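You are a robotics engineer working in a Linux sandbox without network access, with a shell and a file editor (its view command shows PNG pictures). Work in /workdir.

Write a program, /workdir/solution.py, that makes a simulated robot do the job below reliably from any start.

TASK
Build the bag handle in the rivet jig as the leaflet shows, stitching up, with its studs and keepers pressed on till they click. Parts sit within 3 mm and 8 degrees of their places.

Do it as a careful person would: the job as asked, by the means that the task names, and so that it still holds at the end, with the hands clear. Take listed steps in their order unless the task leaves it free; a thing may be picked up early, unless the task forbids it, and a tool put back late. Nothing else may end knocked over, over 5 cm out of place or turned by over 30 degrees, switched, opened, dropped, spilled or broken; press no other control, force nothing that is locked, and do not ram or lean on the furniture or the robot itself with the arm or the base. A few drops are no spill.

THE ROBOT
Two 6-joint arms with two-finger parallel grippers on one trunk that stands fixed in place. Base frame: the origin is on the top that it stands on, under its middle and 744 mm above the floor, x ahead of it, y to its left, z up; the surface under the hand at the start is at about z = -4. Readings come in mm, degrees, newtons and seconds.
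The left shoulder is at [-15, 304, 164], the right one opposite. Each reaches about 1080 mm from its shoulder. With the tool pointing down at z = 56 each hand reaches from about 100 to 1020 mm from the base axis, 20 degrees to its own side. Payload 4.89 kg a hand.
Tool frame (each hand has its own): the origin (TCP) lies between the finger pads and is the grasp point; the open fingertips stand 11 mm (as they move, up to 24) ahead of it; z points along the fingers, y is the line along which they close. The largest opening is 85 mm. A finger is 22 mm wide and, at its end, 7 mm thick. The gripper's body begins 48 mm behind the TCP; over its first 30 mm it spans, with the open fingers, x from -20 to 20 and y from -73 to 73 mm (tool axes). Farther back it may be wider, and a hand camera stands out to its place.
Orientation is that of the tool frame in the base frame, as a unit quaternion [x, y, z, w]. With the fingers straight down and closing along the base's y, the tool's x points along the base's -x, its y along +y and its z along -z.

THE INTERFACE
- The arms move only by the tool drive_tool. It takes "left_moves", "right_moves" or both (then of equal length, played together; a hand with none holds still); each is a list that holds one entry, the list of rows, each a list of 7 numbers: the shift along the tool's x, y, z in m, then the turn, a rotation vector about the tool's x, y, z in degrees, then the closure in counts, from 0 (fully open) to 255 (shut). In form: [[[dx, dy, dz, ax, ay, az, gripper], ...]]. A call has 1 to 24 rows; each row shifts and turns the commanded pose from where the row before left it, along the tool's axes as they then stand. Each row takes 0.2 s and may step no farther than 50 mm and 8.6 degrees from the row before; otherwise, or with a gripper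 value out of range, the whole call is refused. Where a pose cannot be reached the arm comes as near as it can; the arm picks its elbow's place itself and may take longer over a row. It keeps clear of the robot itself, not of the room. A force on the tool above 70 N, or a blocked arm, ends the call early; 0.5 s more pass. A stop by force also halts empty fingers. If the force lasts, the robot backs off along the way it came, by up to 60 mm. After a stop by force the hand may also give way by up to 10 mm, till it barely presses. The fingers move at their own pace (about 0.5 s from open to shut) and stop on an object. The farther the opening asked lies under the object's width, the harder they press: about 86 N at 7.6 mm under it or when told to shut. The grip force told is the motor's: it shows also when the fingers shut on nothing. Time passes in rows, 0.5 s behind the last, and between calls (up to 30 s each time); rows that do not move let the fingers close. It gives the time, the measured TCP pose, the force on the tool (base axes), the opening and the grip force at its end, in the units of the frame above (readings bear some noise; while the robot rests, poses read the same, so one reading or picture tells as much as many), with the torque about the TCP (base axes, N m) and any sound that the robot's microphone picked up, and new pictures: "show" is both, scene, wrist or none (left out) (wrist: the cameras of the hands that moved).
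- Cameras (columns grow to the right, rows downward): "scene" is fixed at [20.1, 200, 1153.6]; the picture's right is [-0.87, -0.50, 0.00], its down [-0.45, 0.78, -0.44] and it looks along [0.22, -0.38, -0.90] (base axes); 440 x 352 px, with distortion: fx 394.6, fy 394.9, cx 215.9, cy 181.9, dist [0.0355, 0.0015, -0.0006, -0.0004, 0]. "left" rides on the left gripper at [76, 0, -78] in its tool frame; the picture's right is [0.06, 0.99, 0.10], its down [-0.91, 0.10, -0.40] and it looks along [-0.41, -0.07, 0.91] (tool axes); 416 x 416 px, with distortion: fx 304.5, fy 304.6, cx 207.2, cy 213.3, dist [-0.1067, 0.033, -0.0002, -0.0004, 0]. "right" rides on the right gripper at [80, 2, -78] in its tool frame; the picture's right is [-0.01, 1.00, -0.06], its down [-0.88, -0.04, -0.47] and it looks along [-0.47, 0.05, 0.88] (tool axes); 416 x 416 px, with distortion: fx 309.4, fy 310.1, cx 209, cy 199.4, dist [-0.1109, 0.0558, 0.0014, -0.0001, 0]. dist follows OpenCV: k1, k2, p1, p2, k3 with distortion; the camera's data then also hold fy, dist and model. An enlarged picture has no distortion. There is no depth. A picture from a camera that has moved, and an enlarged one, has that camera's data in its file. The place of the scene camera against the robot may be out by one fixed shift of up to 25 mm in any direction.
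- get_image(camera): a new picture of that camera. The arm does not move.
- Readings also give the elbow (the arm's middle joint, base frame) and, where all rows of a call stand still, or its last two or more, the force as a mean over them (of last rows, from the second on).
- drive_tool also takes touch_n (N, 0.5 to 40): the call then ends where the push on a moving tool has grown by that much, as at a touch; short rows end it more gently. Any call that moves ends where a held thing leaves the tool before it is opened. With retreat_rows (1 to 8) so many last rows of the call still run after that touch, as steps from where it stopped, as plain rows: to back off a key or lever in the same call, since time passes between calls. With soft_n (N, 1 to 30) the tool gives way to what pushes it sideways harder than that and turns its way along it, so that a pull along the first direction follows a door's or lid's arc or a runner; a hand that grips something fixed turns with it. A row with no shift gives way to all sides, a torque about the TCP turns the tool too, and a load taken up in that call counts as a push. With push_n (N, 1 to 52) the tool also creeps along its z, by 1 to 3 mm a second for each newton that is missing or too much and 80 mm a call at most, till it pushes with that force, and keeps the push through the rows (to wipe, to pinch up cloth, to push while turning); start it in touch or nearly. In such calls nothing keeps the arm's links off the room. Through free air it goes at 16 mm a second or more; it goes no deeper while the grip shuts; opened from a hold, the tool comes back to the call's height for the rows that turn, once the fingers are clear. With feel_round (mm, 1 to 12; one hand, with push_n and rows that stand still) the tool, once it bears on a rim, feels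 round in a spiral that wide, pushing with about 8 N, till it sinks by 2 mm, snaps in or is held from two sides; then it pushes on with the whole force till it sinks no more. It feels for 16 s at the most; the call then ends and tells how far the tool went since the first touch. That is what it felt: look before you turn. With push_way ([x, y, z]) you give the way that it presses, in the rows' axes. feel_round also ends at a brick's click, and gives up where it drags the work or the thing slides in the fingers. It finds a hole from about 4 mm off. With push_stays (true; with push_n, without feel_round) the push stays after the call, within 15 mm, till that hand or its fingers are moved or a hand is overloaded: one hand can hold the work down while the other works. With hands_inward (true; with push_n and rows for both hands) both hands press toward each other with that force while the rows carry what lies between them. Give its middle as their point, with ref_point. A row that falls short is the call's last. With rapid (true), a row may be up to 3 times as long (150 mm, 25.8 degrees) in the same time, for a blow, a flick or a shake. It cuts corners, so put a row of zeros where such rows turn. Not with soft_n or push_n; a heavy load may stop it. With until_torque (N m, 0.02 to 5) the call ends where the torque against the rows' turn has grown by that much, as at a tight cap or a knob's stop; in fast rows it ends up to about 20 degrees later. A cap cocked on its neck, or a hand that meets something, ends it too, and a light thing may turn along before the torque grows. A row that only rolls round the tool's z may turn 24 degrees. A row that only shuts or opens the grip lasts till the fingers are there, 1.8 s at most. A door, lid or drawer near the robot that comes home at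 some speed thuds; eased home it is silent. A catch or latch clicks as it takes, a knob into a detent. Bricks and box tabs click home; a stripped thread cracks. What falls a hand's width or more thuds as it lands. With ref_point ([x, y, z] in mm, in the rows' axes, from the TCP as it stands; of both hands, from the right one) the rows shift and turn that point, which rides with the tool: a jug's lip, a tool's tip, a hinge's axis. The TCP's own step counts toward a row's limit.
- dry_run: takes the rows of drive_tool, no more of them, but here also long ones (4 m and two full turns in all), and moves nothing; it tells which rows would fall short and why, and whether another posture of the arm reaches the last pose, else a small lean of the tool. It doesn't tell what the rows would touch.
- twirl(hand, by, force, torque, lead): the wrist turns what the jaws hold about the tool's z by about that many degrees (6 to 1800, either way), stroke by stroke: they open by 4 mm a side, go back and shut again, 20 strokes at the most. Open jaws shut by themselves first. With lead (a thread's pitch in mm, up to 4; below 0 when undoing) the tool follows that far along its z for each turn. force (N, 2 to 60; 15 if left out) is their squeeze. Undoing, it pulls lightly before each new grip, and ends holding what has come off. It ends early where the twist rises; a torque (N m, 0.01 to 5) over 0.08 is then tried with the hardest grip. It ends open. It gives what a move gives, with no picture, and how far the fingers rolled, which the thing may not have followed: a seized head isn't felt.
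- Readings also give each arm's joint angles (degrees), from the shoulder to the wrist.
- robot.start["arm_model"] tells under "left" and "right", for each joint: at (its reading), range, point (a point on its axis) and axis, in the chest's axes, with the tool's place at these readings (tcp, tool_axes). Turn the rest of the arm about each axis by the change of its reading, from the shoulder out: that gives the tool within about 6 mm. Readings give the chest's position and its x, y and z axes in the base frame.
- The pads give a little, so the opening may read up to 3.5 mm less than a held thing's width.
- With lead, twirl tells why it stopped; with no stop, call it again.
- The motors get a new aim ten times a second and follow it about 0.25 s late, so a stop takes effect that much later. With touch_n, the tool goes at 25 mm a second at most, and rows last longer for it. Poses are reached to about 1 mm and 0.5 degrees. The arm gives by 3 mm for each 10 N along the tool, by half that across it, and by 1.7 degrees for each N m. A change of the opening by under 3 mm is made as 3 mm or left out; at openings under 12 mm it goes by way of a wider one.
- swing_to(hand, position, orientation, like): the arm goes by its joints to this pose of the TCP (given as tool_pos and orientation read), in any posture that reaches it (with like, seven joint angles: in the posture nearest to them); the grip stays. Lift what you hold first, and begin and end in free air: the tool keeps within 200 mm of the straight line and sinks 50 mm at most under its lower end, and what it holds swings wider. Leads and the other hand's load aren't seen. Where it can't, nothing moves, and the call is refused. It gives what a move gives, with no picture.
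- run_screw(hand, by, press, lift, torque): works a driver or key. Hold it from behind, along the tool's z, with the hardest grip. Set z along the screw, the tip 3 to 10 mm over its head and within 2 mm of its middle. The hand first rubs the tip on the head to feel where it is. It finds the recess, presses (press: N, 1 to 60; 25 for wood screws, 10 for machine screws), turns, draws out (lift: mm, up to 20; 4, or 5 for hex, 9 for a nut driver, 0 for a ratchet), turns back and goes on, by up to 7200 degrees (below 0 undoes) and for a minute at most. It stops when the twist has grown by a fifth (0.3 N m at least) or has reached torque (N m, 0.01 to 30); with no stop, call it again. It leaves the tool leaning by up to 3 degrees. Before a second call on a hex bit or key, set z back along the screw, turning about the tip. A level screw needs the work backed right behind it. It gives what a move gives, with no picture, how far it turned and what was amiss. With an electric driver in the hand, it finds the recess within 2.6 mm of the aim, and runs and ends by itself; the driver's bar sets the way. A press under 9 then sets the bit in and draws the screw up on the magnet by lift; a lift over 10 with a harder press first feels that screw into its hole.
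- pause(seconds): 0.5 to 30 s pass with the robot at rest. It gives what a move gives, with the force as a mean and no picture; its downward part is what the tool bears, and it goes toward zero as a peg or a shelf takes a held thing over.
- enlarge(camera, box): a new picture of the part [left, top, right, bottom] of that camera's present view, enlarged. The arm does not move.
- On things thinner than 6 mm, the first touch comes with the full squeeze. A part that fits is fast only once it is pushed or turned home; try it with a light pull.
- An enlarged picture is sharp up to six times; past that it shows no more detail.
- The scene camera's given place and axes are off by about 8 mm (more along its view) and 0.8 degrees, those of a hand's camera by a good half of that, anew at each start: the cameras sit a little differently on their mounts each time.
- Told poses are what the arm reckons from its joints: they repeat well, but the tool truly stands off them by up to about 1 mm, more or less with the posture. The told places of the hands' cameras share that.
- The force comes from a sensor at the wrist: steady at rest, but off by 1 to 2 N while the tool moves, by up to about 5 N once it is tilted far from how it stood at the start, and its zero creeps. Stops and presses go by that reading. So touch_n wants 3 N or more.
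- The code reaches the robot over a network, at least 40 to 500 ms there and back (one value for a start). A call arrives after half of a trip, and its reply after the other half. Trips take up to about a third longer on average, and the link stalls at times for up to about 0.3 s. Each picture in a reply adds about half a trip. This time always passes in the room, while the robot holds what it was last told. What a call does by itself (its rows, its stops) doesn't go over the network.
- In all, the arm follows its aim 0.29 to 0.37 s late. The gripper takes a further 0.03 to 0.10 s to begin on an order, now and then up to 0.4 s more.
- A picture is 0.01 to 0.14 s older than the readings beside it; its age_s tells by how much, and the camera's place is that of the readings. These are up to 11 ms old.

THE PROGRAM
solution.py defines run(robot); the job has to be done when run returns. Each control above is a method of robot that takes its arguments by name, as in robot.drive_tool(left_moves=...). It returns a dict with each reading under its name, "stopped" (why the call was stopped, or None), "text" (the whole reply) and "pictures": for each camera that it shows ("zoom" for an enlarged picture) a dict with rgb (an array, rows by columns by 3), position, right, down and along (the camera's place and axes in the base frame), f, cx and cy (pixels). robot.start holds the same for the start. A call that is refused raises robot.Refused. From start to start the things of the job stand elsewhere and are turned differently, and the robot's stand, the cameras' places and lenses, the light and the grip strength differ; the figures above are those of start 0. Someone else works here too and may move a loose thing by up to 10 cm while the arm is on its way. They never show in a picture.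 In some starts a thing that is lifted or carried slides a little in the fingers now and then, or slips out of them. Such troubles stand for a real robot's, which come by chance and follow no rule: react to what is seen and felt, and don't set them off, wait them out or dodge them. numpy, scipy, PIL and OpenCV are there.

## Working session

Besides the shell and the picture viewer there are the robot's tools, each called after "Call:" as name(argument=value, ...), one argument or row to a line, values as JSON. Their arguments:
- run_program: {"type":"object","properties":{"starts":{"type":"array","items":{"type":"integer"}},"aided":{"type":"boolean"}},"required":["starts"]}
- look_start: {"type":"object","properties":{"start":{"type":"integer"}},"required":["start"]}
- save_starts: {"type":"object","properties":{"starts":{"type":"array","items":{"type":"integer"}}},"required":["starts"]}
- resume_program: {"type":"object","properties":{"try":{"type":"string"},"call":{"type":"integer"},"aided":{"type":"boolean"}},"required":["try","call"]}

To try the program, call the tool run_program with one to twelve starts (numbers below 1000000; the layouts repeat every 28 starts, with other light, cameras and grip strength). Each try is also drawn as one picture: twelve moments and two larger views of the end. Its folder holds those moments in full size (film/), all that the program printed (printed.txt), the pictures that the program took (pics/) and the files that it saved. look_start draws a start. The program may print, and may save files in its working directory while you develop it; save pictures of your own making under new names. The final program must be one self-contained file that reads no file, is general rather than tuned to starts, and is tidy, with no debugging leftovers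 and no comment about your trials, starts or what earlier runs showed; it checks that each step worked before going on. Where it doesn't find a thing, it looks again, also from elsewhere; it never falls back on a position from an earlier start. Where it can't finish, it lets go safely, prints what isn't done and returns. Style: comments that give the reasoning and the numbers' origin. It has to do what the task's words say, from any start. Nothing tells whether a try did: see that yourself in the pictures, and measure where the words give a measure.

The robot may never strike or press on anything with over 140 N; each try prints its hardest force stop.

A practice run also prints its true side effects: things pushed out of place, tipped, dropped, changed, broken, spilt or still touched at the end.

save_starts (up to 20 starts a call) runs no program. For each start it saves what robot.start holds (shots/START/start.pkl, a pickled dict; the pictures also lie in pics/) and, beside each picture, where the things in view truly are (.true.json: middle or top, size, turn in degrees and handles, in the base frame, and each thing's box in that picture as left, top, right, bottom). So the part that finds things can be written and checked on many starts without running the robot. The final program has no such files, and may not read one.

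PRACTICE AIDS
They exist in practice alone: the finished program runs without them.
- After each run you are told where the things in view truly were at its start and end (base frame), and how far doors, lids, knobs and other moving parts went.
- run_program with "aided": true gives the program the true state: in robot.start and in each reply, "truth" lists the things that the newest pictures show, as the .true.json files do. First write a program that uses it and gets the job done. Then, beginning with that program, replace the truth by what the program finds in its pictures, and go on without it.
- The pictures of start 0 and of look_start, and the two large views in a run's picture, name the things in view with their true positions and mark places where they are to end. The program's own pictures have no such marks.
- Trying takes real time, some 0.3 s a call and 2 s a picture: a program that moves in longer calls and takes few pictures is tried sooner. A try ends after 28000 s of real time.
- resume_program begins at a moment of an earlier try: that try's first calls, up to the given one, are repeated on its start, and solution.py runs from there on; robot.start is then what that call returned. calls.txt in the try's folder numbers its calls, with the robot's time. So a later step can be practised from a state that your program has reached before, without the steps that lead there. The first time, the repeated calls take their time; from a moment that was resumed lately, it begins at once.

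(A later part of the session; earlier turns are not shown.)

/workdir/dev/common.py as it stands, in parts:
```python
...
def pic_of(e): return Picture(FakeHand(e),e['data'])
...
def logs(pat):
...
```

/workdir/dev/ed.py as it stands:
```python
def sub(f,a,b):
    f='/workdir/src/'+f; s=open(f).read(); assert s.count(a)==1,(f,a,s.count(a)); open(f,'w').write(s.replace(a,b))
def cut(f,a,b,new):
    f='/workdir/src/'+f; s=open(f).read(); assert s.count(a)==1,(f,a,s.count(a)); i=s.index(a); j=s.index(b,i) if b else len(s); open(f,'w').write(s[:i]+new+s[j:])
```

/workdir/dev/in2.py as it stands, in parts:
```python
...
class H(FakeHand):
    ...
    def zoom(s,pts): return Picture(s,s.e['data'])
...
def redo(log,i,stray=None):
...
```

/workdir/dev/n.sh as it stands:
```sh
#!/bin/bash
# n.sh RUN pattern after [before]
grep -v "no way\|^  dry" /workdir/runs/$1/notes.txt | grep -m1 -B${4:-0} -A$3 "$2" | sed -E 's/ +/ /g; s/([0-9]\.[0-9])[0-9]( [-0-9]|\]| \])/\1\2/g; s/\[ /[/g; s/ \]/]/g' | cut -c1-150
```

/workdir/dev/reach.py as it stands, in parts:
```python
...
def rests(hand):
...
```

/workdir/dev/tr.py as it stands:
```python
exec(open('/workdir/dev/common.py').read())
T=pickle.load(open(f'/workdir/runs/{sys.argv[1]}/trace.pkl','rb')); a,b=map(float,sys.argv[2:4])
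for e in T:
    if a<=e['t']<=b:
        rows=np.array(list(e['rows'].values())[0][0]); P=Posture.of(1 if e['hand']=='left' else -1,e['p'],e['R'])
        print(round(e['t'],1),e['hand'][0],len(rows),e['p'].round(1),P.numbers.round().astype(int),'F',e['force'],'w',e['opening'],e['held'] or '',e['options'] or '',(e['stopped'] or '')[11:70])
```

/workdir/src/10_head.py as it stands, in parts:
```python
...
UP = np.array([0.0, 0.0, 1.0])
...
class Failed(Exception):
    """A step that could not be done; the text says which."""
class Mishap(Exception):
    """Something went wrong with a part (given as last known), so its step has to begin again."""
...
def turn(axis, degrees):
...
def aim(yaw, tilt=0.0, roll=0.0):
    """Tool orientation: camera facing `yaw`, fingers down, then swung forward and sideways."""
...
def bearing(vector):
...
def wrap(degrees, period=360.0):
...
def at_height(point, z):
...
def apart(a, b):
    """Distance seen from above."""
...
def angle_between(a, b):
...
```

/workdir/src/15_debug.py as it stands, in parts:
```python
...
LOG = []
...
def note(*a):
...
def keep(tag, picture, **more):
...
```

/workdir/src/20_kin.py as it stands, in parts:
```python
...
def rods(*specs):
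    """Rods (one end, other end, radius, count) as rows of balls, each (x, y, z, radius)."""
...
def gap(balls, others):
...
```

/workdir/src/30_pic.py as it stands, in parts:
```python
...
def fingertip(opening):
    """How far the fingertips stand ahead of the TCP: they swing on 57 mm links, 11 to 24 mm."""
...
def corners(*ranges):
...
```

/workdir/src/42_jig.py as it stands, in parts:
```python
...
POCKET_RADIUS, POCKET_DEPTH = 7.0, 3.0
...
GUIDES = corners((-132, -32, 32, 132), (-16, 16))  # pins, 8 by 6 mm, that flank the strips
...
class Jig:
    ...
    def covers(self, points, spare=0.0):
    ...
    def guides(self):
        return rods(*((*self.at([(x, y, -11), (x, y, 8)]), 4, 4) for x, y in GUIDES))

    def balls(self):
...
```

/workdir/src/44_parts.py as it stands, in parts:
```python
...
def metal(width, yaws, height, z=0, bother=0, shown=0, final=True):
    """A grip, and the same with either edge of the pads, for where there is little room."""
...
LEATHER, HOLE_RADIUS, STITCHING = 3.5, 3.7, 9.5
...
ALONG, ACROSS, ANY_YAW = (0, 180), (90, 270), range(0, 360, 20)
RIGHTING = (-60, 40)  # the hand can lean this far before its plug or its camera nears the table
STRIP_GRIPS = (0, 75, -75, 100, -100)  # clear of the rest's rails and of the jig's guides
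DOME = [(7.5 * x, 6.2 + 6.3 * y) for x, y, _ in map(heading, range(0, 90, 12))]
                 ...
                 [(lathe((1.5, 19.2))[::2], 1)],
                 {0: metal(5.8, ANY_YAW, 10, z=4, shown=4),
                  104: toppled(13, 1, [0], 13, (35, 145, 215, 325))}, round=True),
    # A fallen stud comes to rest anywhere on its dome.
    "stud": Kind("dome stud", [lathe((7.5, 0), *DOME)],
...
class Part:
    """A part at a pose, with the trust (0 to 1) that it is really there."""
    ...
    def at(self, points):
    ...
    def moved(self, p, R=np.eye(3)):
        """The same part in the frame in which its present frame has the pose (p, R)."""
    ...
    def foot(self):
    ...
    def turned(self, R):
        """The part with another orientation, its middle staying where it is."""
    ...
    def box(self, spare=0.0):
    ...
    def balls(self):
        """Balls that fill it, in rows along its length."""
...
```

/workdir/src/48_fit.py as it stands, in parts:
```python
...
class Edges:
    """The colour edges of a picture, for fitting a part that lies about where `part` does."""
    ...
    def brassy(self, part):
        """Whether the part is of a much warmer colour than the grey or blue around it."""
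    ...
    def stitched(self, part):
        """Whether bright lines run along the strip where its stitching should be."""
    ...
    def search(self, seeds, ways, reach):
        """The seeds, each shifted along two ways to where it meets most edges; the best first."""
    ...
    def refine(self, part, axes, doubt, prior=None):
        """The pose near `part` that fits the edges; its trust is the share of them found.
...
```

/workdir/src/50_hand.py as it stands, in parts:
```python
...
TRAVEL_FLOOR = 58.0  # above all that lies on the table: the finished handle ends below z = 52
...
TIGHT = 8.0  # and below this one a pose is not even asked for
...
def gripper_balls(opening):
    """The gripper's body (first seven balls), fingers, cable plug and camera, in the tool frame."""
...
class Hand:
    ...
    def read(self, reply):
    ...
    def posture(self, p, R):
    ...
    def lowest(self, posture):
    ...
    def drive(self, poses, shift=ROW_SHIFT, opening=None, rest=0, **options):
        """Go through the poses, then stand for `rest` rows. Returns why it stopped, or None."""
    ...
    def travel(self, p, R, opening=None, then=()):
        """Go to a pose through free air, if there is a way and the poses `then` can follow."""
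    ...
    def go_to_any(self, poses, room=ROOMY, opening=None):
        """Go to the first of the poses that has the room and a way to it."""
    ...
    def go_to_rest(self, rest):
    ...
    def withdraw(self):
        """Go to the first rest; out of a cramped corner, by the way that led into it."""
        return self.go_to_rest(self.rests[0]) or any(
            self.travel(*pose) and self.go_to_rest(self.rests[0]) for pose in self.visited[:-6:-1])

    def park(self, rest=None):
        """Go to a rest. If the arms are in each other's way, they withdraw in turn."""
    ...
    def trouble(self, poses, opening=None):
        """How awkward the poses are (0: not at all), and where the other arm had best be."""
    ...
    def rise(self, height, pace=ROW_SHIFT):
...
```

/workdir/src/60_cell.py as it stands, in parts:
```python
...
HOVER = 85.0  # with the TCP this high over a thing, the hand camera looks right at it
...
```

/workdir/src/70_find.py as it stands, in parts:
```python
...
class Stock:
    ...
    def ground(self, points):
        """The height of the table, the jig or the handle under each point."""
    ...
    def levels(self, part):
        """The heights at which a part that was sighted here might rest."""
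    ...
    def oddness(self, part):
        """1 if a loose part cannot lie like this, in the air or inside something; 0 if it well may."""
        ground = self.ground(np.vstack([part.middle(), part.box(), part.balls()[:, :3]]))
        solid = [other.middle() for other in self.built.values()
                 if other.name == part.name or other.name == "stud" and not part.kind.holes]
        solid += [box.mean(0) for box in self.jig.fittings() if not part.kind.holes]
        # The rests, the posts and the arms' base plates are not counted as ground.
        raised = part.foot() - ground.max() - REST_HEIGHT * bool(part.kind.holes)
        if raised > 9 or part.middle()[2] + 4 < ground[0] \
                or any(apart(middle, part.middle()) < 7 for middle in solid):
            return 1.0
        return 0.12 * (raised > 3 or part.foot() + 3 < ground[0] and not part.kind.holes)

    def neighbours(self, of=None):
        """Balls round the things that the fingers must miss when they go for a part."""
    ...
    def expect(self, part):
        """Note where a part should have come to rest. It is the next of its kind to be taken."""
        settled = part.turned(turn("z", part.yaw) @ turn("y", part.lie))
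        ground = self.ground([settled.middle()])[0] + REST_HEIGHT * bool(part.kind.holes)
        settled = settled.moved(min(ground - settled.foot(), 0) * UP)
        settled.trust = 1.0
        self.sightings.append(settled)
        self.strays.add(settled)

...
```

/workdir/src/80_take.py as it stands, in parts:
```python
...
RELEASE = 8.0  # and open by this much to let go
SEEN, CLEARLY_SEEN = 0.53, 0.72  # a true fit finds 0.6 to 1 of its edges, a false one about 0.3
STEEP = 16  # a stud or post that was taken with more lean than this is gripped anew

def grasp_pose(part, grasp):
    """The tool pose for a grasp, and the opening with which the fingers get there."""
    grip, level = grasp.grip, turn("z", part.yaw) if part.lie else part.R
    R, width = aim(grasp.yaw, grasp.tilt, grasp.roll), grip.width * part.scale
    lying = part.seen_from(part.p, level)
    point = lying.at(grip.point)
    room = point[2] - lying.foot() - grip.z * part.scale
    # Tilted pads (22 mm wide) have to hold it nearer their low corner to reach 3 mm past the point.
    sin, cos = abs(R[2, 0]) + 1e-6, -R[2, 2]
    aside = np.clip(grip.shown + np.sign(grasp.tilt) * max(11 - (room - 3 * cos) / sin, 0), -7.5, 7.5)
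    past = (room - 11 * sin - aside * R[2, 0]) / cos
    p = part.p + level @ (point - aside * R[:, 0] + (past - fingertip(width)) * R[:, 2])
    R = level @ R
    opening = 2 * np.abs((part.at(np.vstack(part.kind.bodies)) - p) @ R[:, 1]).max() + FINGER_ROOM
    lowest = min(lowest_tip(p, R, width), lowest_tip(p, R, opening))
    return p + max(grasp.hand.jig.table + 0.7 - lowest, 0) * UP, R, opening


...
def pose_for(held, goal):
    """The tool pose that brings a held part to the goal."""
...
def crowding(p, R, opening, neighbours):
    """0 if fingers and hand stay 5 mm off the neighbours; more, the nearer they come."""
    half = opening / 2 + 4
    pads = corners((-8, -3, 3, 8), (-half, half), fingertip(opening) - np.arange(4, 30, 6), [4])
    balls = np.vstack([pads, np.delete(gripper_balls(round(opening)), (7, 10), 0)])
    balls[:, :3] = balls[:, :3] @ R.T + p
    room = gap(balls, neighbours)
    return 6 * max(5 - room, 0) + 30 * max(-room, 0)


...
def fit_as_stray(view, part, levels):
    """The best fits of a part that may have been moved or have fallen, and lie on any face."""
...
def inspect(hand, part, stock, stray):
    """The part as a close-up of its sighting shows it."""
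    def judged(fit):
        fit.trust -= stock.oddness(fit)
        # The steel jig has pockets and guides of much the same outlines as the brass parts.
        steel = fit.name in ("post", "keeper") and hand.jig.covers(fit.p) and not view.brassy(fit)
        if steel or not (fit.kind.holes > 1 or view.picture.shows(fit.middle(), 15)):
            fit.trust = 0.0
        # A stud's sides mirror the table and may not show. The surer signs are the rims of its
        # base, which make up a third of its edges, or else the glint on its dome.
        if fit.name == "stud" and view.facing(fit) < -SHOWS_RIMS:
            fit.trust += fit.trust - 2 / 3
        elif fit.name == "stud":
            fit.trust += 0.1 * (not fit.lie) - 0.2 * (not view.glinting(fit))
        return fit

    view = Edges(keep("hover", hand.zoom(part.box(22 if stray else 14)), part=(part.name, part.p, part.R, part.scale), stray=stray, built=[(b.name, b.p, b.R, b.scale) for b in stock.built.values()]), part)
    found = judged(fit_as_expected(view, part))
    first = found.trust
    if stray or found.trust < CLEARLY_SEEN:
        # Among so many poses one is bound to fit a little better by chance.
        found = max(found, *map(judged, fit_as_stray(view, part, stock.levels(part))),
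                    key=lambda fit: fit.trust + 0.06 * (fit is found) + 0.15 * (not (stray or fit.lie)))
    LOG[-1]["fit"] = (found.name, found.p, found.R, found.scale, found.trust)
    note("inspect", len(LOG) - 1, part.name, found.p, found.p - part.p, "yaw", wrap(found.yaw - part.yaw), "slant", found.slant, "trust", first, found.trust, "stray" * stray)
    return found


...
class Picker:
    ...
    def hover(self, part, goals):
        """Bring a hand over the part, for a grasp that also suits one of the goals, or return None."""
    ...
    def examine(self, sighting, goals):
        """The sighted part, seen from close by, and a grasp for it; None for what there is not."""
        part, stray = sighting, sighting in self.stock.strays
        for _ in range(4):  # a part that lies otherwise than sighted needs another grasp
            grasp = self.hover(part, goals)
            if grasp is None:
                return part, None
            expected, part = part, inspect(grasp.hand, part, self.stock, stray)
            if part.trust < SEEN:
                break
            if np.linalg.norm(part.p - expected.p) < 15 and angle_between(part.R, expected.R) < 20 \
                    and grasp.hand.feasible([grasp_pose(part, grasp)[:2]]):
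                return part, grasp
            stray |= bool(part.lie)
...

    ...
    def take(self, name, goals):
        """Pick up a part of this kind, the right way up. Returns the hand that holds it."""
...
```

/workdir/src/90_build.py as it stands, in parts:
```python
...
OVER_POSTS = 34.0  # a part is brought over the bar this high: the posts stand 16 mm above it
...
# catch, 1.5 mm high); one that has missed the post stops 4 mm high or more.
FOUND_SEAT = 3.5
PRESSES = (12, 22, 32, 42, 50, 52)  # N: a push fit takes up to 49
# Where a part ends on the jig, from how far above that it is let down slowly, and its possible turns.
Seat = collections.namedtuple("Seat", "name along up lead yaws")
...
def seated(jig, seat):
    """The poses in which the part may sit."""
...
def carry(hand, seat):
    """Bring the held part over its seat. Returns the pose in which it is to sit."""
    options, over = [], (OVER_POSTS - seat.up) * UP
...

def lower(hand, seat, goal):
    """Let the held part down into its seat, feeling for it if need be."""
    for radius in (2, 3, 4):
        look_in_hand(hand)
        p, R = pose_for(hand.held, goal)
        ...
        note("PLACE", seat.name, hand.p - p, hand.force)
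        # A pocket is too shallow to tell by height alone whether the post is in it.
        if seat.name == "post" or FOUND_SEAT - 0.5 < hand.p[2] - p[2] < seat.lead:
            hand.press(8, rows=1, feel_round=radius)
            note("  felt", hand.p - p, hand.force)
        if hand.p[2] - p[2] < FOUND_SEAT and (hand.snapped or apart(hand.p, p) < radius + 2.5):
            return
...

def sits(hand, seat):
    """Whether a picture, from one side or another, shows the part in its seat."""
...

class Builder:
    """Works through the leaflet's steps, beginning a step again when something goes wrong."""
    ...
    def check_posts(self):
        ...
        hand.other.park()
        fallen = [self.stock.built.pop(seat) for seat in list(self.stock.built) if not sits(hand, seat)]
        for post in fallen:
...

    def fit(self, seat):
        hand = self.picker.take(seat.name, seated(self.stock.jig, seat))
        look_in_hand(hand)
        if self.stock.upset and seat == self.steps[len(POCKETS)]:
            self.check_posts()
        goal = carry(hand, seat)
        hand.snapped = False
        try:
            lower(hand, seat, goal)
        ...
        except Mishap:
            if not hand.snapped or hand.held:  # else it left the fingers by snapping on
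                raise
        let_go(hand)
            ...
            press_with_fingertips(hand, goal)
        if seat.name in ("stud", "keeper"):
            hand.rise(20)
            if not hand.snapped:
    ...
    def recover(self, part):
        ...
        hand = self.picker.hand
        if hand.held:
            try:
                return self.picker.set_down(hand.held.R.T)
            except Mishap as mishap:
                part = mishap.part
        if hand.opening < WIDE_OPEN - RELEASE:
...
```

View /workdir/out/a.png

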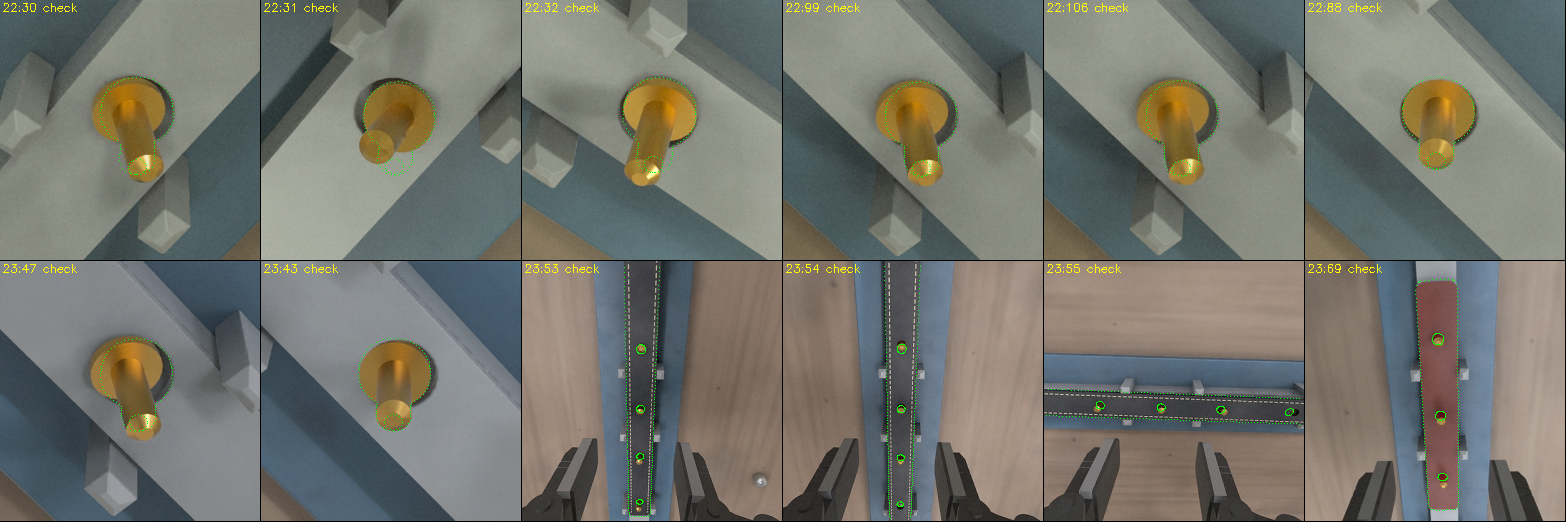

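```bash
cd /workdir && cat > dev/sit1.py <<'E'
exec(open('/workdir/dev/common.py').read())
rows=[]
for pat in sys.argv[1:]:
  for s,log in logs(pat):
    for i,e in enumerate(log):
        if e['tag']=='check' and e['part'][0]=='post':
            goal=Part(*e['part']); view=Edges(pic_of(e),goal)
            up=view.refine(view.search([goal],goal.R.T[:2],(3,3))[0],goal.R,(3,3,0.7,5,5,2))
            seeds=view.search([goal.turned(turn('z',y)@turn('y',12)).moved(1.4*UP) for y in range(0,360,30)],goal.R.T[:2],(3,3))
            t=max((view.refine(sd,goal.R,(3,3,0.7,2,2,2)) for sd in seeds[:3]),key=lambda f:f.trust)
            rows.append((up.trust-t.trust,s,i,up.trust,up.slant,t.trust,t.slant,apart(up.p,goal.p)))
rows.sort()
print(len(rows))
for r in rows[:28]: print(*[round(x,2) if isinstance(x,float) else x for x in r])
print(np.percentile([r[3] for r in rows[8:]],(0,2,5,25,50)))
E
python3 dev/sit1.py '033*' '029*' '026*' '03[012]*'
```

```text
Traceback (most recent call last):
  File "/workdir/dev/sit1.py", line 6, in <module>
    if e['tag']=='check' and e['part'][0]=='post':
                             ~^^^^^^^^
KeyError: 'part'
```

```bash
cd /workdir && sed -i "s/if e\['tag'\]=='check' and/if e['tag']=='check' and 'part' in e and/" dev/sit1.py && python3 dev/sit1.py '033*' '029*' '026*' '03[012]*'
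```

```text
125
-0.46 033_start22 30 0.44 2.08 0.9 14.73 0.79
-0.4 033_start22 32 0.52 1.8 0.92 13.91 0.53
-0.35 033_start23 47 0.57 1.3 0.92 15.22 0.61
-0.34 033_start22 106 0.56 1.92 0.9 14.38 0.61
-0.29 033_start22 99 0.6 2.19 0.89 14.8 0.92
-0.15 033_start22 31 0.51 2.04 0.65 11.85 1.61
-0.05 033_start19 53 0.68 0.05 0.73 11.64 0.34
0.04 033_start22 102 0.71 0.54 0.67 11.43 0.37
0.04 026_start7 64 0.73 0.55 0.69 11.25 0.64
0.04 033_start22 105 0.66 0.2 0.62 11.56 0.37
0.05 033_start0 62 0.71 0.1 0.66 10.97 0.37
0.05 033_start22 88 0.64 1.77 0.59 11.36 0.34
0.06 033_start19 74 0.68 0.27 0.62 12.16 0.57
0.06 026_start12 51 0.73 3.29 0.67 12.42 0.34
0.06 026_start12 61 0.65 3.69 0.59 12.04 0.16
0.07 033_start1 35 0.67 0.22 0.6 12.87 0.62
0.07 026_start11 58 0.74 0.89 0.67 11.06 0.72
0.07 026_start12 40 0.75 2.84 0.68 11.19 0.53
0.07 033_start1 56 0.73 0.11 0.65 12.5 0.85
0.07 026_start7 43 0.72 0.35 0.64 11.75 0.55
0.08 033_start0 70 0.77 0.36 0.69 9.56 0.69
0.08 026_start27 51 0.74 0.51 0.67 11.02 0.68
0.08 033_start15 33 0.73 0.85 0.64 12.18 0.7
0.09 026_start7 51 0.64 0.28 0.55 12.53 1.05
0.09 033_start21 47 0.76 0.32 0.67 11.11 0.41
0.09 026_start7 57 0.75 0.58 0.65 11.73 0.47
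0.1 026_start7 63 0.64 0.32 0.54 11.26 0.91
0.1 033_start19 57 0.77 0.25 0.67 11.58 0.3
[0.64 0.64 0.68 0.74 0.78]
```

```bash
cd /workdir && cat > dev/sit2.py <<'E'
exec(open('/workdir/dev/common.py').read())
rows=collections.defaultdict(list)
for pat in sys.argv[1:]:
  for s,log in logs(pat):
    for i,e in enumerate(log):
        if e['tag']=='check' and 'part' in e and e['part'][0]!='post':
            goal=Part(*e['part']); view=Edges(pic_of(e),goal)
            seeds=view.search([goal,goal.moved(4*UP),goal.moved(-3.5*UP)],goal.R.T[:2],(3,3))
            fits=[view.refine(sd,goal.R,(3,3,2,.3,1,2)) for sd in seeds]
            f=max(fits,key=lambda f:f.trust)
            o=view.refine(view.search([goal],goal.R.T[:2],(3,3))[0],goal.R,(3,3,2,.3,.3,2))
            rows[goal.name].append((f.p[2]-goal.p[2],s[2:].replace('_start','.'),i,(f.p-goal.p)@goal.R,f.trust,f.slant,(o.p-goal.p)@goal.R,o.trust))
np.set_printoptions(precision=1)
for k,R in rows.items():
    R.sort(key=lambda r:r[0]); print(k,len(R))
    for r in R[:3]+R[-6:]: print('  ',*[round(x,2) if isinstance(x,float) else x for x in r[1:]])
E
python3 dev/sit2.py '033*' '029*' '026*'
```

```text
beige 17
   6.11 63 [ 0.9 -0.  -0.4] 0.88 0.05 [ 0.9 -0.  -0.3] 0.87
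   3.1 81 [ 0.1 -0.  -0.1] 0.91 0.3 [ 0.  -0.1 -0.3] 0.91
   3.18 71 [ 0.8 -0.2  0.3] 0.94 0.37 [ 0.7 -0.2  0. ] 0.94
   3.19 97 [-0.6 -0.3  0.8] 0.97 0.23 [-0.6 -0.3  0.8] 0.97
   3.21 55 [ 0.  -0.2  1.1] 0.86 0.48 [-0.4 -0.2  0.2] 0.86
   3.20 51 [-0.  -0.4  1.6] 0.88 0.57 [-0.3 -0.4  0.7] 0.88
   3.9 57 [-0.  -0.1  2.2] 0.86 0.77 [-0.3 -0.2  1. ] 0.85
   3.23 86 [ 0.5 -0.3  3.3] 0.95 1.67 [-0.1 -0.3  2.1] 0.88
   3.22 132 [ 0.6 -0.5  4.1] 0.97 1.98 [ 0.3 -0.5  3.2] 0.81
core 17
   3.23 69 [ 0.5 -0.6 -3.6] 0.87 0.12 [ 0.5 -0.6 -3.5] 0.87
   6.11 67 [-0.7  0.1 -0.3] 0.88 0.07 [-0.7  0.1 -0.2] 0.87
   6.26 59 [ 1.1 -0.6 -0.3] 0.9 0.1 [ 1.1 -0.6 -0.2] 0.9
   6.7 70 [ 0.2 -0.1  0.3] 0.85 0.74 [ 0.2 -0.1  0. ] 0.85
   3.18 59 [ 0.4 -0.6  0.3] 0.88 0.35 [ 0.4 -0.6  0.1] 0.89
   3.19 85 [ 0.3 -0.3  0.4] 0.87 0.21 [ 0.3 -0.3  0.3] 0.87
   3.17 61 [ 0.3 -0.2  0.5] 0.87 0.32 [ 0.3 -0.2  0.5] 0.86
   6.27 59 [ 1.3 -0.2  0.8] 0.88 0.81 [ 1.3 -0.2  0.1] 0.86
   3.22 119 [ 1.1 -0.1  1.6] 0.88 3.41 [ 0.9 -0.2  1.9] 0.67
tab 35
   3.23 73 [ 0.1 -0.3 -1.5] 0.73 0.98 [-0.2 -0.3 -2. ] 0.73
   3.22 123 [ 0.   0.6 -1.4] 0.78 0.71 [-0.1  0.7 -1.4] 0.78
   3.1 77 [-0.3 -0.2 -0.4] 0.78 1.34 [ 0.6 -0.3  1. ] 0.69
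   6.6 63 [-0.7  0.4  1.7] 0.76 1.96 [-0.6  0.4  0.6] 0.71
   3.22 128 [ 1.7 -0.3  3.3] 0.52 0.36 [ 1.1 -0.3  2.3] 0.48
   6.26 63 [-1.2 -0.2  3.3] 0.59 0.53 [-0.3 -0.3  0.2] 0.59
   6.27 67 [1.9 0.1 3.4] 0.71 0.68 [0.3 0.2 1.3] 0.69
   3.23 82 [-1.3  0.7  4.2] 0.67 0.52 [0.5 0.3 1.2] 0.52
   3.22 127 [ 1.5 -0.2  4.9] 0.46 0.21 [-0.  -0.6  2.4] 0.38
black 19
   3.1 65 [ 0.6  0.  -1.8] 0.8 0.11 [ 0.2  0.  -1.2] 0.78
   3.17 73 [ 1.5 -0.  -1.2] 0.83 0.24 [ 1.4 -0.1 -0.6] 0.8
   6.6 71 [ 0.8 -0.5 -1.1] 0.82 0.01 [ 0.7 -0.5 -0.8] 0.82
   6.11 80 [-0.8  0.7  2.5] 0.81 0.76 [-1.4  0.6 -0.5] 0.81
   6.27 71 [ 1.1 -0.2  2.7] 0.82 0.6 [ 1.1 -0.2  2.8] 0.81
   3.23 53 [-1.4 -0.2  3. ] 0.85 1.67 [-2.2 -0.1  1.1] 0.77
   3.22 110 [ 0.  -0.1  3.6] 0.85 1.62 [-0.6 -0.2  1.9] 0.72
   3.23 55 [-0.5 -0.2  3.9] 0.81 1.81 [-0.5 -0.8  2.5] 0.73
   3.23 54 [ 1.4 -0.1  4.2] 0.75 0.97 [ 1.5 -0.1  2.9] 0.72
```

```bash
cd /workdir && dev/n.sh 033_start19 "above 70\|70 N\|force limit\|overload" 8 16; grep -n ">>" runs/033_start19/notes.txt | grep -v "went since\|: touch\|snap" | cut -c1-200 | head
```

```text
 press 12 [325.1 -149. 66.2] [-0.9 -0.6 13.]
 press 22 [326.1 -148.7 65.7] [-3.1 -0.6 21.5]
 >> 761.6 heard: snap
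 press 32 [325.5 -148.4 65.6] [-5.2 -3. 31.6]
hover stud 0.99 [479.2 -369.0 -1.3] right 0 15 0 (100, 0, 0) t 767.6
inspect 101 stud [479.2 -368.6 -1.3] [0.0 0.45 -0.0] yaw -0.0 slant 0.0 trust 0.9 0.91 
 grip [-0.2 1. 0.4] w -0.1 13.3 [-0.8 0.1 0.8] [-0.7 -0.6 24.9]
held 102 [0.2 0.3 24.9] [1.0 0.29 -0.0] [0.0 -0.0 -0.] trust 0.8 0.82 w 14.3
held 103 [0.0 0. 24.8] [-0.1 -0.3 -0.1] [-0. -0. -0.] trust 0.8 0.83 w 14.3
 >> 785.4 stopped in row 9 (right hand): touch
PLACE stud [0.2 -0.2 2.2] [-0.8 0.6 1.2]
 >> 793.7 stopped in row 12 (right hand): touch
 top [0.1 -0.0 1.97] [-0.6 0. 2.]
 press 12 [314.4 -87.5 66.4] [-0.6 0.2 11.3]
 press 22 [314.7 -87.2 66.] [-1.1 -0.7 21.4]
 press 32 [314.4 -86.9 65.8] [-2.2 -1.8 31.7]
 >> 801.8 heard: snap | stopped in row 6 (right hand): the force on the tool passed its limit at 70 N (the readings are from after the stop)
 press 42 [313.9 -87.4 65.7] [-1.1 -0.5 2.4]
hover stud 0.98 [255.6 -167.9 -1.3] right 0 15 0 (260, 0, 0) t 806.2
inspect 104 stud [255.9 -168.2 -1.3] [0.3 -0.3 -0.0] yaw -0.0 slant 0.0 trust 1.0 1.05 
 grip [0.0 0.48 0.8] w -0.1 13.4 [-0.5 0.4 1.2] [0.2 -0.3 25.3]
held 105 [0.7 0. 25.2] [0.5 -0. -0.1] [-0. -0.0 -0.] trust 0.7 0.73 w 14.3
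held 106 [0.9 -0.0 25.2] [0.2 -0.0 -0.0] [-0. -0.0 -0.] trust 0.8 0.88 w 14.3
 >> 823.2 stopped in row 9 (right hand): touch
PLACE stud [-0.3 -0.0 1.94] [-0.2 0.3 1.4]
23:   >> 186.4 stopped in row 5 (left hand): the held thing left the tool
52:   >> 289.8 stopped in row 12 (right hand): the held thing left the tool
98:   >> 486.5 right hand out of reach, approached as far as the arm can: row 3 (row 3: the arm would meet the robot's body; short by 6.0 mm and 0.0 degrees)
```

```bash
cd /workdir && ls runs/033_start19; cat runs/033_start19/printed.txt | tail -5; grep -rh -i "hardest" runs/0[23]*/*.txt 2>/dev/null | cut -c1-120| sort | uniq -c | head; cat > dev/st2.py <<'E'
import glob,re,sys
for f in sorted(glob.glob('/workdir/runs/'+sys.argv[1]+'_*/notes.txt')):
    L=open(f).read().split('\n'); out=[]
    for i,l in enumerate(L):
        if 'heard: snap' in l:
            m=re.match(r'  press (\d+)',L[i+1]); out.append((m[1] if m else L[i+1].split()[0])+('!' if '70 N' in l else ''))
    print(f.split('/')[-2],*out)
E
python3 dev/st2.py 033
```

```text
calls.txt
film
film.png
log.pkl
notes.txt
pics
printed.txt
solution.py
trace.pkl
Trying again: the rivet post slipped out of the fingers.
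Trying again: the rivet post slipped out of the fingers.
Trying again: the rivet post could not be got between the fingers.
built 992
033_start0 22 12 12 felt 12 22 22
033_start1 felt 12 felt 12 12 12 12
033_start14
033_start15 12 12 12 12 felt PLACE PLACE
033_start17 42 32 50 42 50 32 22
033_start18 22 12 22 22 22 12 12
033_start19 32 42! 32 32 42 12 22
033_start20 PLACE top felt 12 felt 12 12
033_start21 22 22 22 12 22 22 42
033_start22 felt
033_start23 PLACE 22
033_start9 32 32 32 32 32 32 32
```

```bash
cd /workdir && grep -n "" runs/033_start19/calls.txt | awk -F'[ :]+' '$0 ~ /80[01]\.[0-9]/' | cut -c1-300 | head -3; python3 dev/tr.py 033_start19 793 804 | cut -c1-210; grep -n -A8 "top \[" runs/033_start17/notes.txt | grep "press\|top" | cut -c1-90 | head -34
```

```text
506:506 801.8 s drive_tool
793.7 r 12 [313.7 -88.   66.9] [-34 396 309   0  90  -6] F [-0.6  0.   2. ] w 0.0  {'touch_n': 4} row 12 (right hand): the force on the tool changed by as mu
795.8 r 6 [314.4 -87.5  66.4] [-34 396 308   0  90  -6] F [-0.6  0.2 11.3] w 0.0  {'push_n': 12, 'push_way': [-0.0012009583647750906, -0.0025620445115201933, 0.9999959968054507]} 
797.8 r 6 [314.7 -87.2  66. ] [-34 396 308   0  90  -6] F [-1.1 -0.7 21.4] w 0.0  {'push_n': 22, 'push_way': [0.001361083422404234, -0.0037629953442940584, 0.9999919936269269]} 
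799.9 r 6 [314.4 -86.9  65.8] [-34 395 308   0  90  -6] F [-2.2 -1.8 31.7] w 0.0  {'push_n': 32, 'push_way': [0.005124058254137277, -0.002401902306626848, 0.9999839873179558]} 
801.8 r 6 [313.9 -87.4  65.7] [-34 396 308   0  90  -6] F [-1.1 -0.5  2.4] w 0.0  {'push_n': 42, 'push_way': [0.00700551333899779, -0.0017213547061537427, 0.9999739795218835]} row 6 (right hand): the force on t
803.2 r 3 [313.7 -87.5  89.6] [-34 396 332   0  90  -6] F [-0.6  0.2  0.1] w 0.0   
115:  top [-0.05  0.56  1.21] [0.5 0.7 0.6]
116-  press 12 [ 336.7 -257.7   71.1] [-1.3 -0.2 11.6]
117-  press 22 [ 337.8 -258.2   70.3] [-1.4  0.4 22.7]
118-  press 32 [ 338.1 -257.8   70. ] [-2.3 -0.8 33.2]
120-  press 42 [ 337.5 -257.9   69.1] [-7.1  0.1 41.5]
129:  top [-0.11  0.47  0.91] [0.6 0.4 1. ]
130-  press 12 [ 320.4 -190.8   70.5] [ 0.6  0.6 10.5]
131-  press 22 [ 321.4 -190.6   70.3] [-0.9  0.5 23.8]
133-  press 32 [ 320.9 -190.3   69.2] [-4.3 -0.5 33.8]
144:  top [-0.06 -0.3   1.21] [-0.1  0.3  1.4]
145-  press 12 [ 305.8 -134.4   70.6] [ 0.2 -0.3 11.2]
146-  press 22 [ 306.7 -134.    70.3] [-0.5 -0.2 21.6]
147-  press 32 [ 307.1 -133.6   70.2] [-2.1  0.6 32.6]
148-  press 42 [ 307.7 -133.3   69.9] [-2.6 -0.4 41. ]
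150-  press 50 [ 306.3 -133.9   69.1] [-7.7 -4.5 49.8]
161:  top [ 0.51 -0.13  1.53] [0.4 0.7 0.3]
162-  press 12 [292.  -78.6  70.5] [ 0.2  1.3 12. ]
163-  press 22 [291.9 -79.4  70.2] [ 0.4  2.5 21.1]
164-  press 32 [292.9 -79.7  69.9] [-0.7  2.6 32.4]
166-  press 42 [291.7 -80.3  69.1] [-5.3  5.6 41.9]
175:  top [ 0.76 -0.05  1.63] [0.1 0.7 1.2]
176-  press 12 [275.2 -11.4  70.6] [-0.4  1.2 10.5]
177-  press 22 [275.6 -11.9  70.2] [-0.1  1.8 20.2]
178-  press 32 [276.6 -12.7  70.1] [-0.8  3.8 33.4]
179-  press 42 [276.9 -12.9  70. ] [-1.7  4.6 40.7]
181-  press 50 [276.5 -12.6  68.8] [-4.5  7.4 48.9]
```

```bash
cd /workdir && cat > /tmp/e1.py <<'E'
exec(open('/workdir/dev/ed.py').read())
sub('42_jig.py','''        return rods(*((*self.at([(x, y, -11), (x, y, 8)]), 4, 4) for x, y in GUIDES))
''','''        """Small balls up the edges of the guides."""
        edges = np.vstack([corners((x - 2.5, x + 2.5), (y - 1.5, y + 1.5), (-10, -3, 4, 9.5))
                           for x, y in GUIDES])
        return np.c_[self.at(edges), np.full(len(edges), 1.5)]
''')
cut('80_take.py','''    half = opening / 2 + 4
    pads = corners(''','''    return 6 * max(5 - room''','''    near = np.c_[(neighbours[:, :3] - p) @ R, neighbours[:, 3]]
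    x, y, z, radius = near.T
    # The pads as boxes of 22 by 8 by 30 mm, and the rest of the hand as balls.
    outside = np.abs([x, np.abs(y) - opening / 2 - 4, z + 15 - fingertip(opening)]).T - (11, 4, 15)
    pads = np.linalg.norm(outside.clip(0), axis=1) + outside.max(1).clip(None, 0) - radius
    room = min(pads.min(), gap(np.delete(gripper_balls(round(opening)), (7, 10), 0), near))
''')
sub('80_take.py','''    return p + max(grasp.hand.jig.table + 0.7 - lowest, 0) * UP, R, opening
''','''    # On the jig the fingers must not reach under a layer, or they would lift the next one too.
    floor = part.foot() if grasp.hand.jig.covers(part.p) else grasp.hand.jig.table
    return p + max(floor + 0.7 - lowest, 0) * UP, R, opening
''')
sub('44_parts.py','''                 {0: metal(5.8, ANY_YAW, 10, z=4, shown=4),
''','''                 {0: metal(5.8, ANY_YAW, 10, z=4, shown=4),
                  COCKED: metal(5.8, ANY_YAW, 12, z=7, final=False),
''')
sub('44_parts.py','''STRIP_GRIPS = ''','''COCKED = 14  # the lean of a post that has one side up on its pocket's rim
STRIP_GRIPS = ''')
sub('80_take.py','''        fit.trust -= stock.oddness(fit)
''','''        fit.trust -= stock.oddness(fit) + LEAN_DOUBT * (fit.lie == COCKED)
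''')
sub('80_take.py','''STEEP = 16''','''LEAN_DOUBT = 0.12  # a lean along the line of sight hardly shows, so a cocked fit has to be clear
STEEP = 16''')
sub('70_find.py','''        settled = settled.moved(min(ground - settled.foot(), 0) * UP)
''','''        settled = settled.moved((settled.foot().clip(self.jig.table, ground) - settled.foot()) * UP)
''')
sub('50_hand.py','''        return self.go_to_rest(self.rests[0]) or any(
            self.travel(*pose) and self.go_to_rest(self.rests[0]) for pose in self.visited[:-6:-1])
''','''        return self.go_to_rest(self.rests[0]) or any(
            self.travel(p + max(TRAVEL_FLOOR - self.lowest(self.posture(p, R)), 0) * UP, R)
            and self.go_to_rest(self.rests[0]) for p, R in self.visited[:-6:-1])
''')
sub('80_take.py','''            grasp = self.hover(part, goals)
            if grasp is None:
''','''            grasp = self.hover(part, goals) or self.hand.park() and self.hover(part, goals)
            if not grasp:
''')
cut('90_build.py','''    """Bring the held part over its seat. Returns''','''def lower(''','''    """Bring the held part over its seat. Returns the pose in which it is to sit, or None."""
    options, over = [], (OVER_POSTS - seat.up) * UP
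    for goal in seated(hand.jig, seat):
        p, R = pose_for(hand.held, goal)
        cost, rest = hand.trouble([(p, R), (p + over, R)])
        cost += 2 * crowding(p, R, hand.opening, hand.jig.guides())
        options.append((cost + crowding(p, R, hand.opening + RELEASE, hand.jig.guides()), goal, rest))
    for cost, goal, rest in sorted(options, key=lambda option: option[0]):
        p, R = pose_for(hand.held, goal)
        if cost < np.inf and hand.other.park(rest) and hand.travel(p + over, R, then=[(p, R)]):
            note("carry", seat.name, seat.along, "yaw", wrap(bearing(-R[:, 0]) - hand.jig.yaw), "cost", cost, min(o[0] for o in options))
            return goal
    return None


''')
sub('90_build.py','''        goal = carry(hand, seat)
        hand.snapped = False
''','''        goal = carry(hand, seat) or hand.park() and carry(hand, seat)
        if not goal:
            raise Mishap(goals[0], "cannot be brought to the jig in this grip")
        hand.snapped, clicks = False, seat.name in ("stud", "keeper")
''')
sub('90_build.py','''        hand = self.picker.take(seat.name, seated(self.stock.jig, seat))
''','''        goals = seated(self.stock.jig, seat)
        hand = self.picker.take(seat.name, goals)
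''')
sub('90_build.py','''            if not hand.snapped or hand.held:  # else it left the fingers by snapping on
''','''            # A part that leaves the fingers here may have snapped on, or dropped into its seat.
            if hand.held or clicks and not hand.snapped:
''')
sub('90_build.py','''        if seat.name in ("stud", "keeper"):
            hand.rise(20)''','''        if clicks:
            hand.rise(20)''')
sub('90_build.py','''FOUND_SEAT = 3.5
''','''FOUND_SEAT = 3.5
FOUND_POCKET = 1.8  # likewise for a post, which stops 3 mm high on its pocket's rim
''')
sub('90_build.py','''        # A pocket is too shallow to tell by height alone whether the post is in it.
        if seat.name == "post" or FOUND_SEAT - 0.5 < hand.p[2] - p[2] < seat.lead:''','''        # A light touch does not tell whether a post is right down in its shallow pocket.
        if seat.name == "post" or limit - 0.5 < hand.p[2] - p[2] < seat.lead:''')
sub('90_build.py','''        if hand.p[2] - p[2] < FOUND_SEAT and (''','''        if hand.p[2] - p[2] < limit and (''')
sub('90_build.py','''    for radius in (2, 3, 4):
''','''    limit = FOUND_POCKET if seat.name == "post" else FOUND_SEAT
    for radius in (2, 3, 4):
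''')
cut('90_build.py','''def sits(''','''class Builder''','''def fit_in_seat(view, goal):
    """The best fit at a seat, of the part lying as it should or as it does when it has caught."""
    if goal.name == "post":
        doubt = (3, 3, 0.7, 3, 3, 2)
        amiss = [goal.turned(turn("z", yaw) @ turn("y", COCKED)).moved(POCKET_DEPTH / 2 * UP)
                 for yaw in range(0, 360, 30)]
    else:
        doubt, amiss = (3, 3, 2, 0.3, 1, 2), [goal.moved(z * UP) for z in (-LEATHER, LEATHER)]
    seeds = view.search([goal, *amiss], goal.R.T[:2], (3, 3))
    return max((view.refine(seed, goal.R, doubt) for seed in seeds),
               key=lambda fit: fit.trust - LEAN_DOUBT * (fit.lie == COCKED))


def sits(hand, seat):
    """Whether a picture, from one side or another, shows the post or the leather in its seat."""
    goal, facing = seated(hand.jig, seat)[0], bearing(-hand.R[:, 0])
    for yaws in ((0, 30, -30), (90, -90, 60, -60), (180, 150, 210)):
        if not hand.go_to_any(((goal.p + HOVER * UP, aim(facing + yaw)) for yaw in yaws), TIGHT, 45):
            hand.drive([(at_height(hand.p, goal.p[2] + HOVER), hand.R)], opening=45, rest=1)
        view = Edges(keep("check", hand.zoom(goal.box(8)), part=(goal.name, goal.p, goal.R, goal.scale)), goal)
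        found = fit_in_seat(view, goal)
        LOG[-1]["fit"] = (found.name, found.p, found.R, found.scale, found.trust)
        note("check", len(LOG) - 1, seat.name, (found.p - goal.p) @ goal.R, "turn", angle_between(found.R, goal.R), found.slant, "trust", found.trust)
        # Of leather on the jig the edges on the shady side may not show, and the heights of its
        # ends are seen to 4 mm only. Lying on something, it has one end 6 mm high or more.
        shown = found.trust > SEEN and view.brassy(found) if seat.name == "post" else found.trust > 0.4
        raised = (found.box() - goal.box())[:, 2]
        if shown and found.lie:
            break
        if shown and apart(found.p, goal.p) < 2.2 and -3 < raised.min() and raised.max() < 5.5:
            if seat.name == "black" and not view.stitched(found):
                raise Failed("the stitched strip lies with its stitching down")
            return True
    return False


''')
sub('90_build.py','''        if hand.held:
            try:
''','''        if hand.held:
            if part.kind.round:  # a lost one may be in the seat already, so look there first
                self.stock.expect(part)
            try:
''')
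E
python3 /tmp/e1.py && dev/mk.sh dev/main_y.py && cat dev/in2.py | head -40
```

```text
exec(open('/workdir/dev/fake.py').read())
QUIET=True
class H(FakeHand):
    def __init__(s,e):
        super().__init__(e); s.e=e; s.jig=Jig(e['jig']); s.other=s; s.reply={'t':0}
    def zoom(s,pts): return Picture(s,s.e['data'])
_P=world(0,[0,0,0,0,1])
def redo(log,i,stray=None):
    e=log[i]; h=H(e); _P.left.jig=h.jig; stock=Stock(_P)
    built=[x['built'] for x in log[:i+1] if 'built' in x][-1]
    stock.built={j:Part(*b) for j,b in enumerate(built)}
    part=Part(*e['part']); f=inspect(h,part,stock,e.get('stray',False) if stray is None else stray); LOG.clear()
    return f,Edges(h.zoom(0),part)
```

```bash
cd /workdir && cat > /tmp/e2.py <<'E'
exec(open('/workdir/dev/ed.py').read())
cut('90_build.py','''        fallen = [self.stock.built.pop''','''    def fit(self''','''        for seat in self.stock.built:
            if not sits(hand, seat):
                raise Mishap(self.stock.built.pop(seat), "no longer stands in its pocket")

''')
E
python3 /tmp/e2.py; dev/mk.sh dev/main_y.py; cat > dev/in3.py <<'E'
exec(open('/workdir/dev/in2.py').read())
n=0
for s,log in logs('033*'):
    for i,e in enumerate(log):
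        if e['tag']=='hover' and e['part'][0]=='post' and (e['stray'] or e['fit'][4]<0.75):
            f,E=redo(log,i); o=Part(*e['fit']); n+=1
            if (f.trust>SEEN)!=(o.trust>SEEN) or f.trust>SEEN and (abs(f.slant-o.slant)>4 or apart(f.p,o.p)>1):
                print(s,i,o.p,round(o.slant),round(o.trust,2),'->',f.p,round(f.slant),round(f.trust,2))
print(n)
E
python3 dev/in3.py
```

```text
033_start22 36 [ 339.78 -251.05   20.17] 0 0.42 -> [ 338.77 -251.13   21.73] 14 0.56
51
```

```bash
cd /workdir && cat > /tmp/e3.py <<'E'
exec(open('/workdir/dev/ed.py').read())
sub('80_take.py','''        fit.trust -= stock.oddness(fit) + LEAN_DOUBT * (fit.lie == COCKED)
''','''        fit.trust -= stock.oddness(fit)
''')
cut('80_take.py','''        # Among so many poses one is bound''','''    LOG[-1]["fit"]''','''        found = max(found, *map(judged, fit_as_stray(view, part, stock.levels(part))), key=merit)
''')
sub('80_take.py','''    view = Edges(keep("hover",''','''    def merit(fit):
        """Among so many poses one is bound to fit a little better than the expected by chance."""
        return (fit.trust + 0.06 * (fit is found) + 0.15 * (not (stray or fit.lie))
                - LEAN_DOUBT * (fit.lie == COCKED))

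    view = Edges(keep("hover",''')
sub('70_find.py','''        return 0.12 * (raised > 3 or part.foot() + 3 < ground[0] and not part.kind.holes)
''','''        sunk = ground[0] - part.foot() - POCKET_DEPTH * (part.name == "post")
        return 0.12 * (raised > 3 or sunk > 3 and not part.kind.holes)
''')
E
python3 /tmp/e3.py; dev/mk.sh dev/main_y.py; python3 dev/in3.py
```

```text
033_start22 36 [ 339.78 -251.05   20.17] 0 0.42 -> [ 338.77 -251.13   21.73] 14 0.68
51
```

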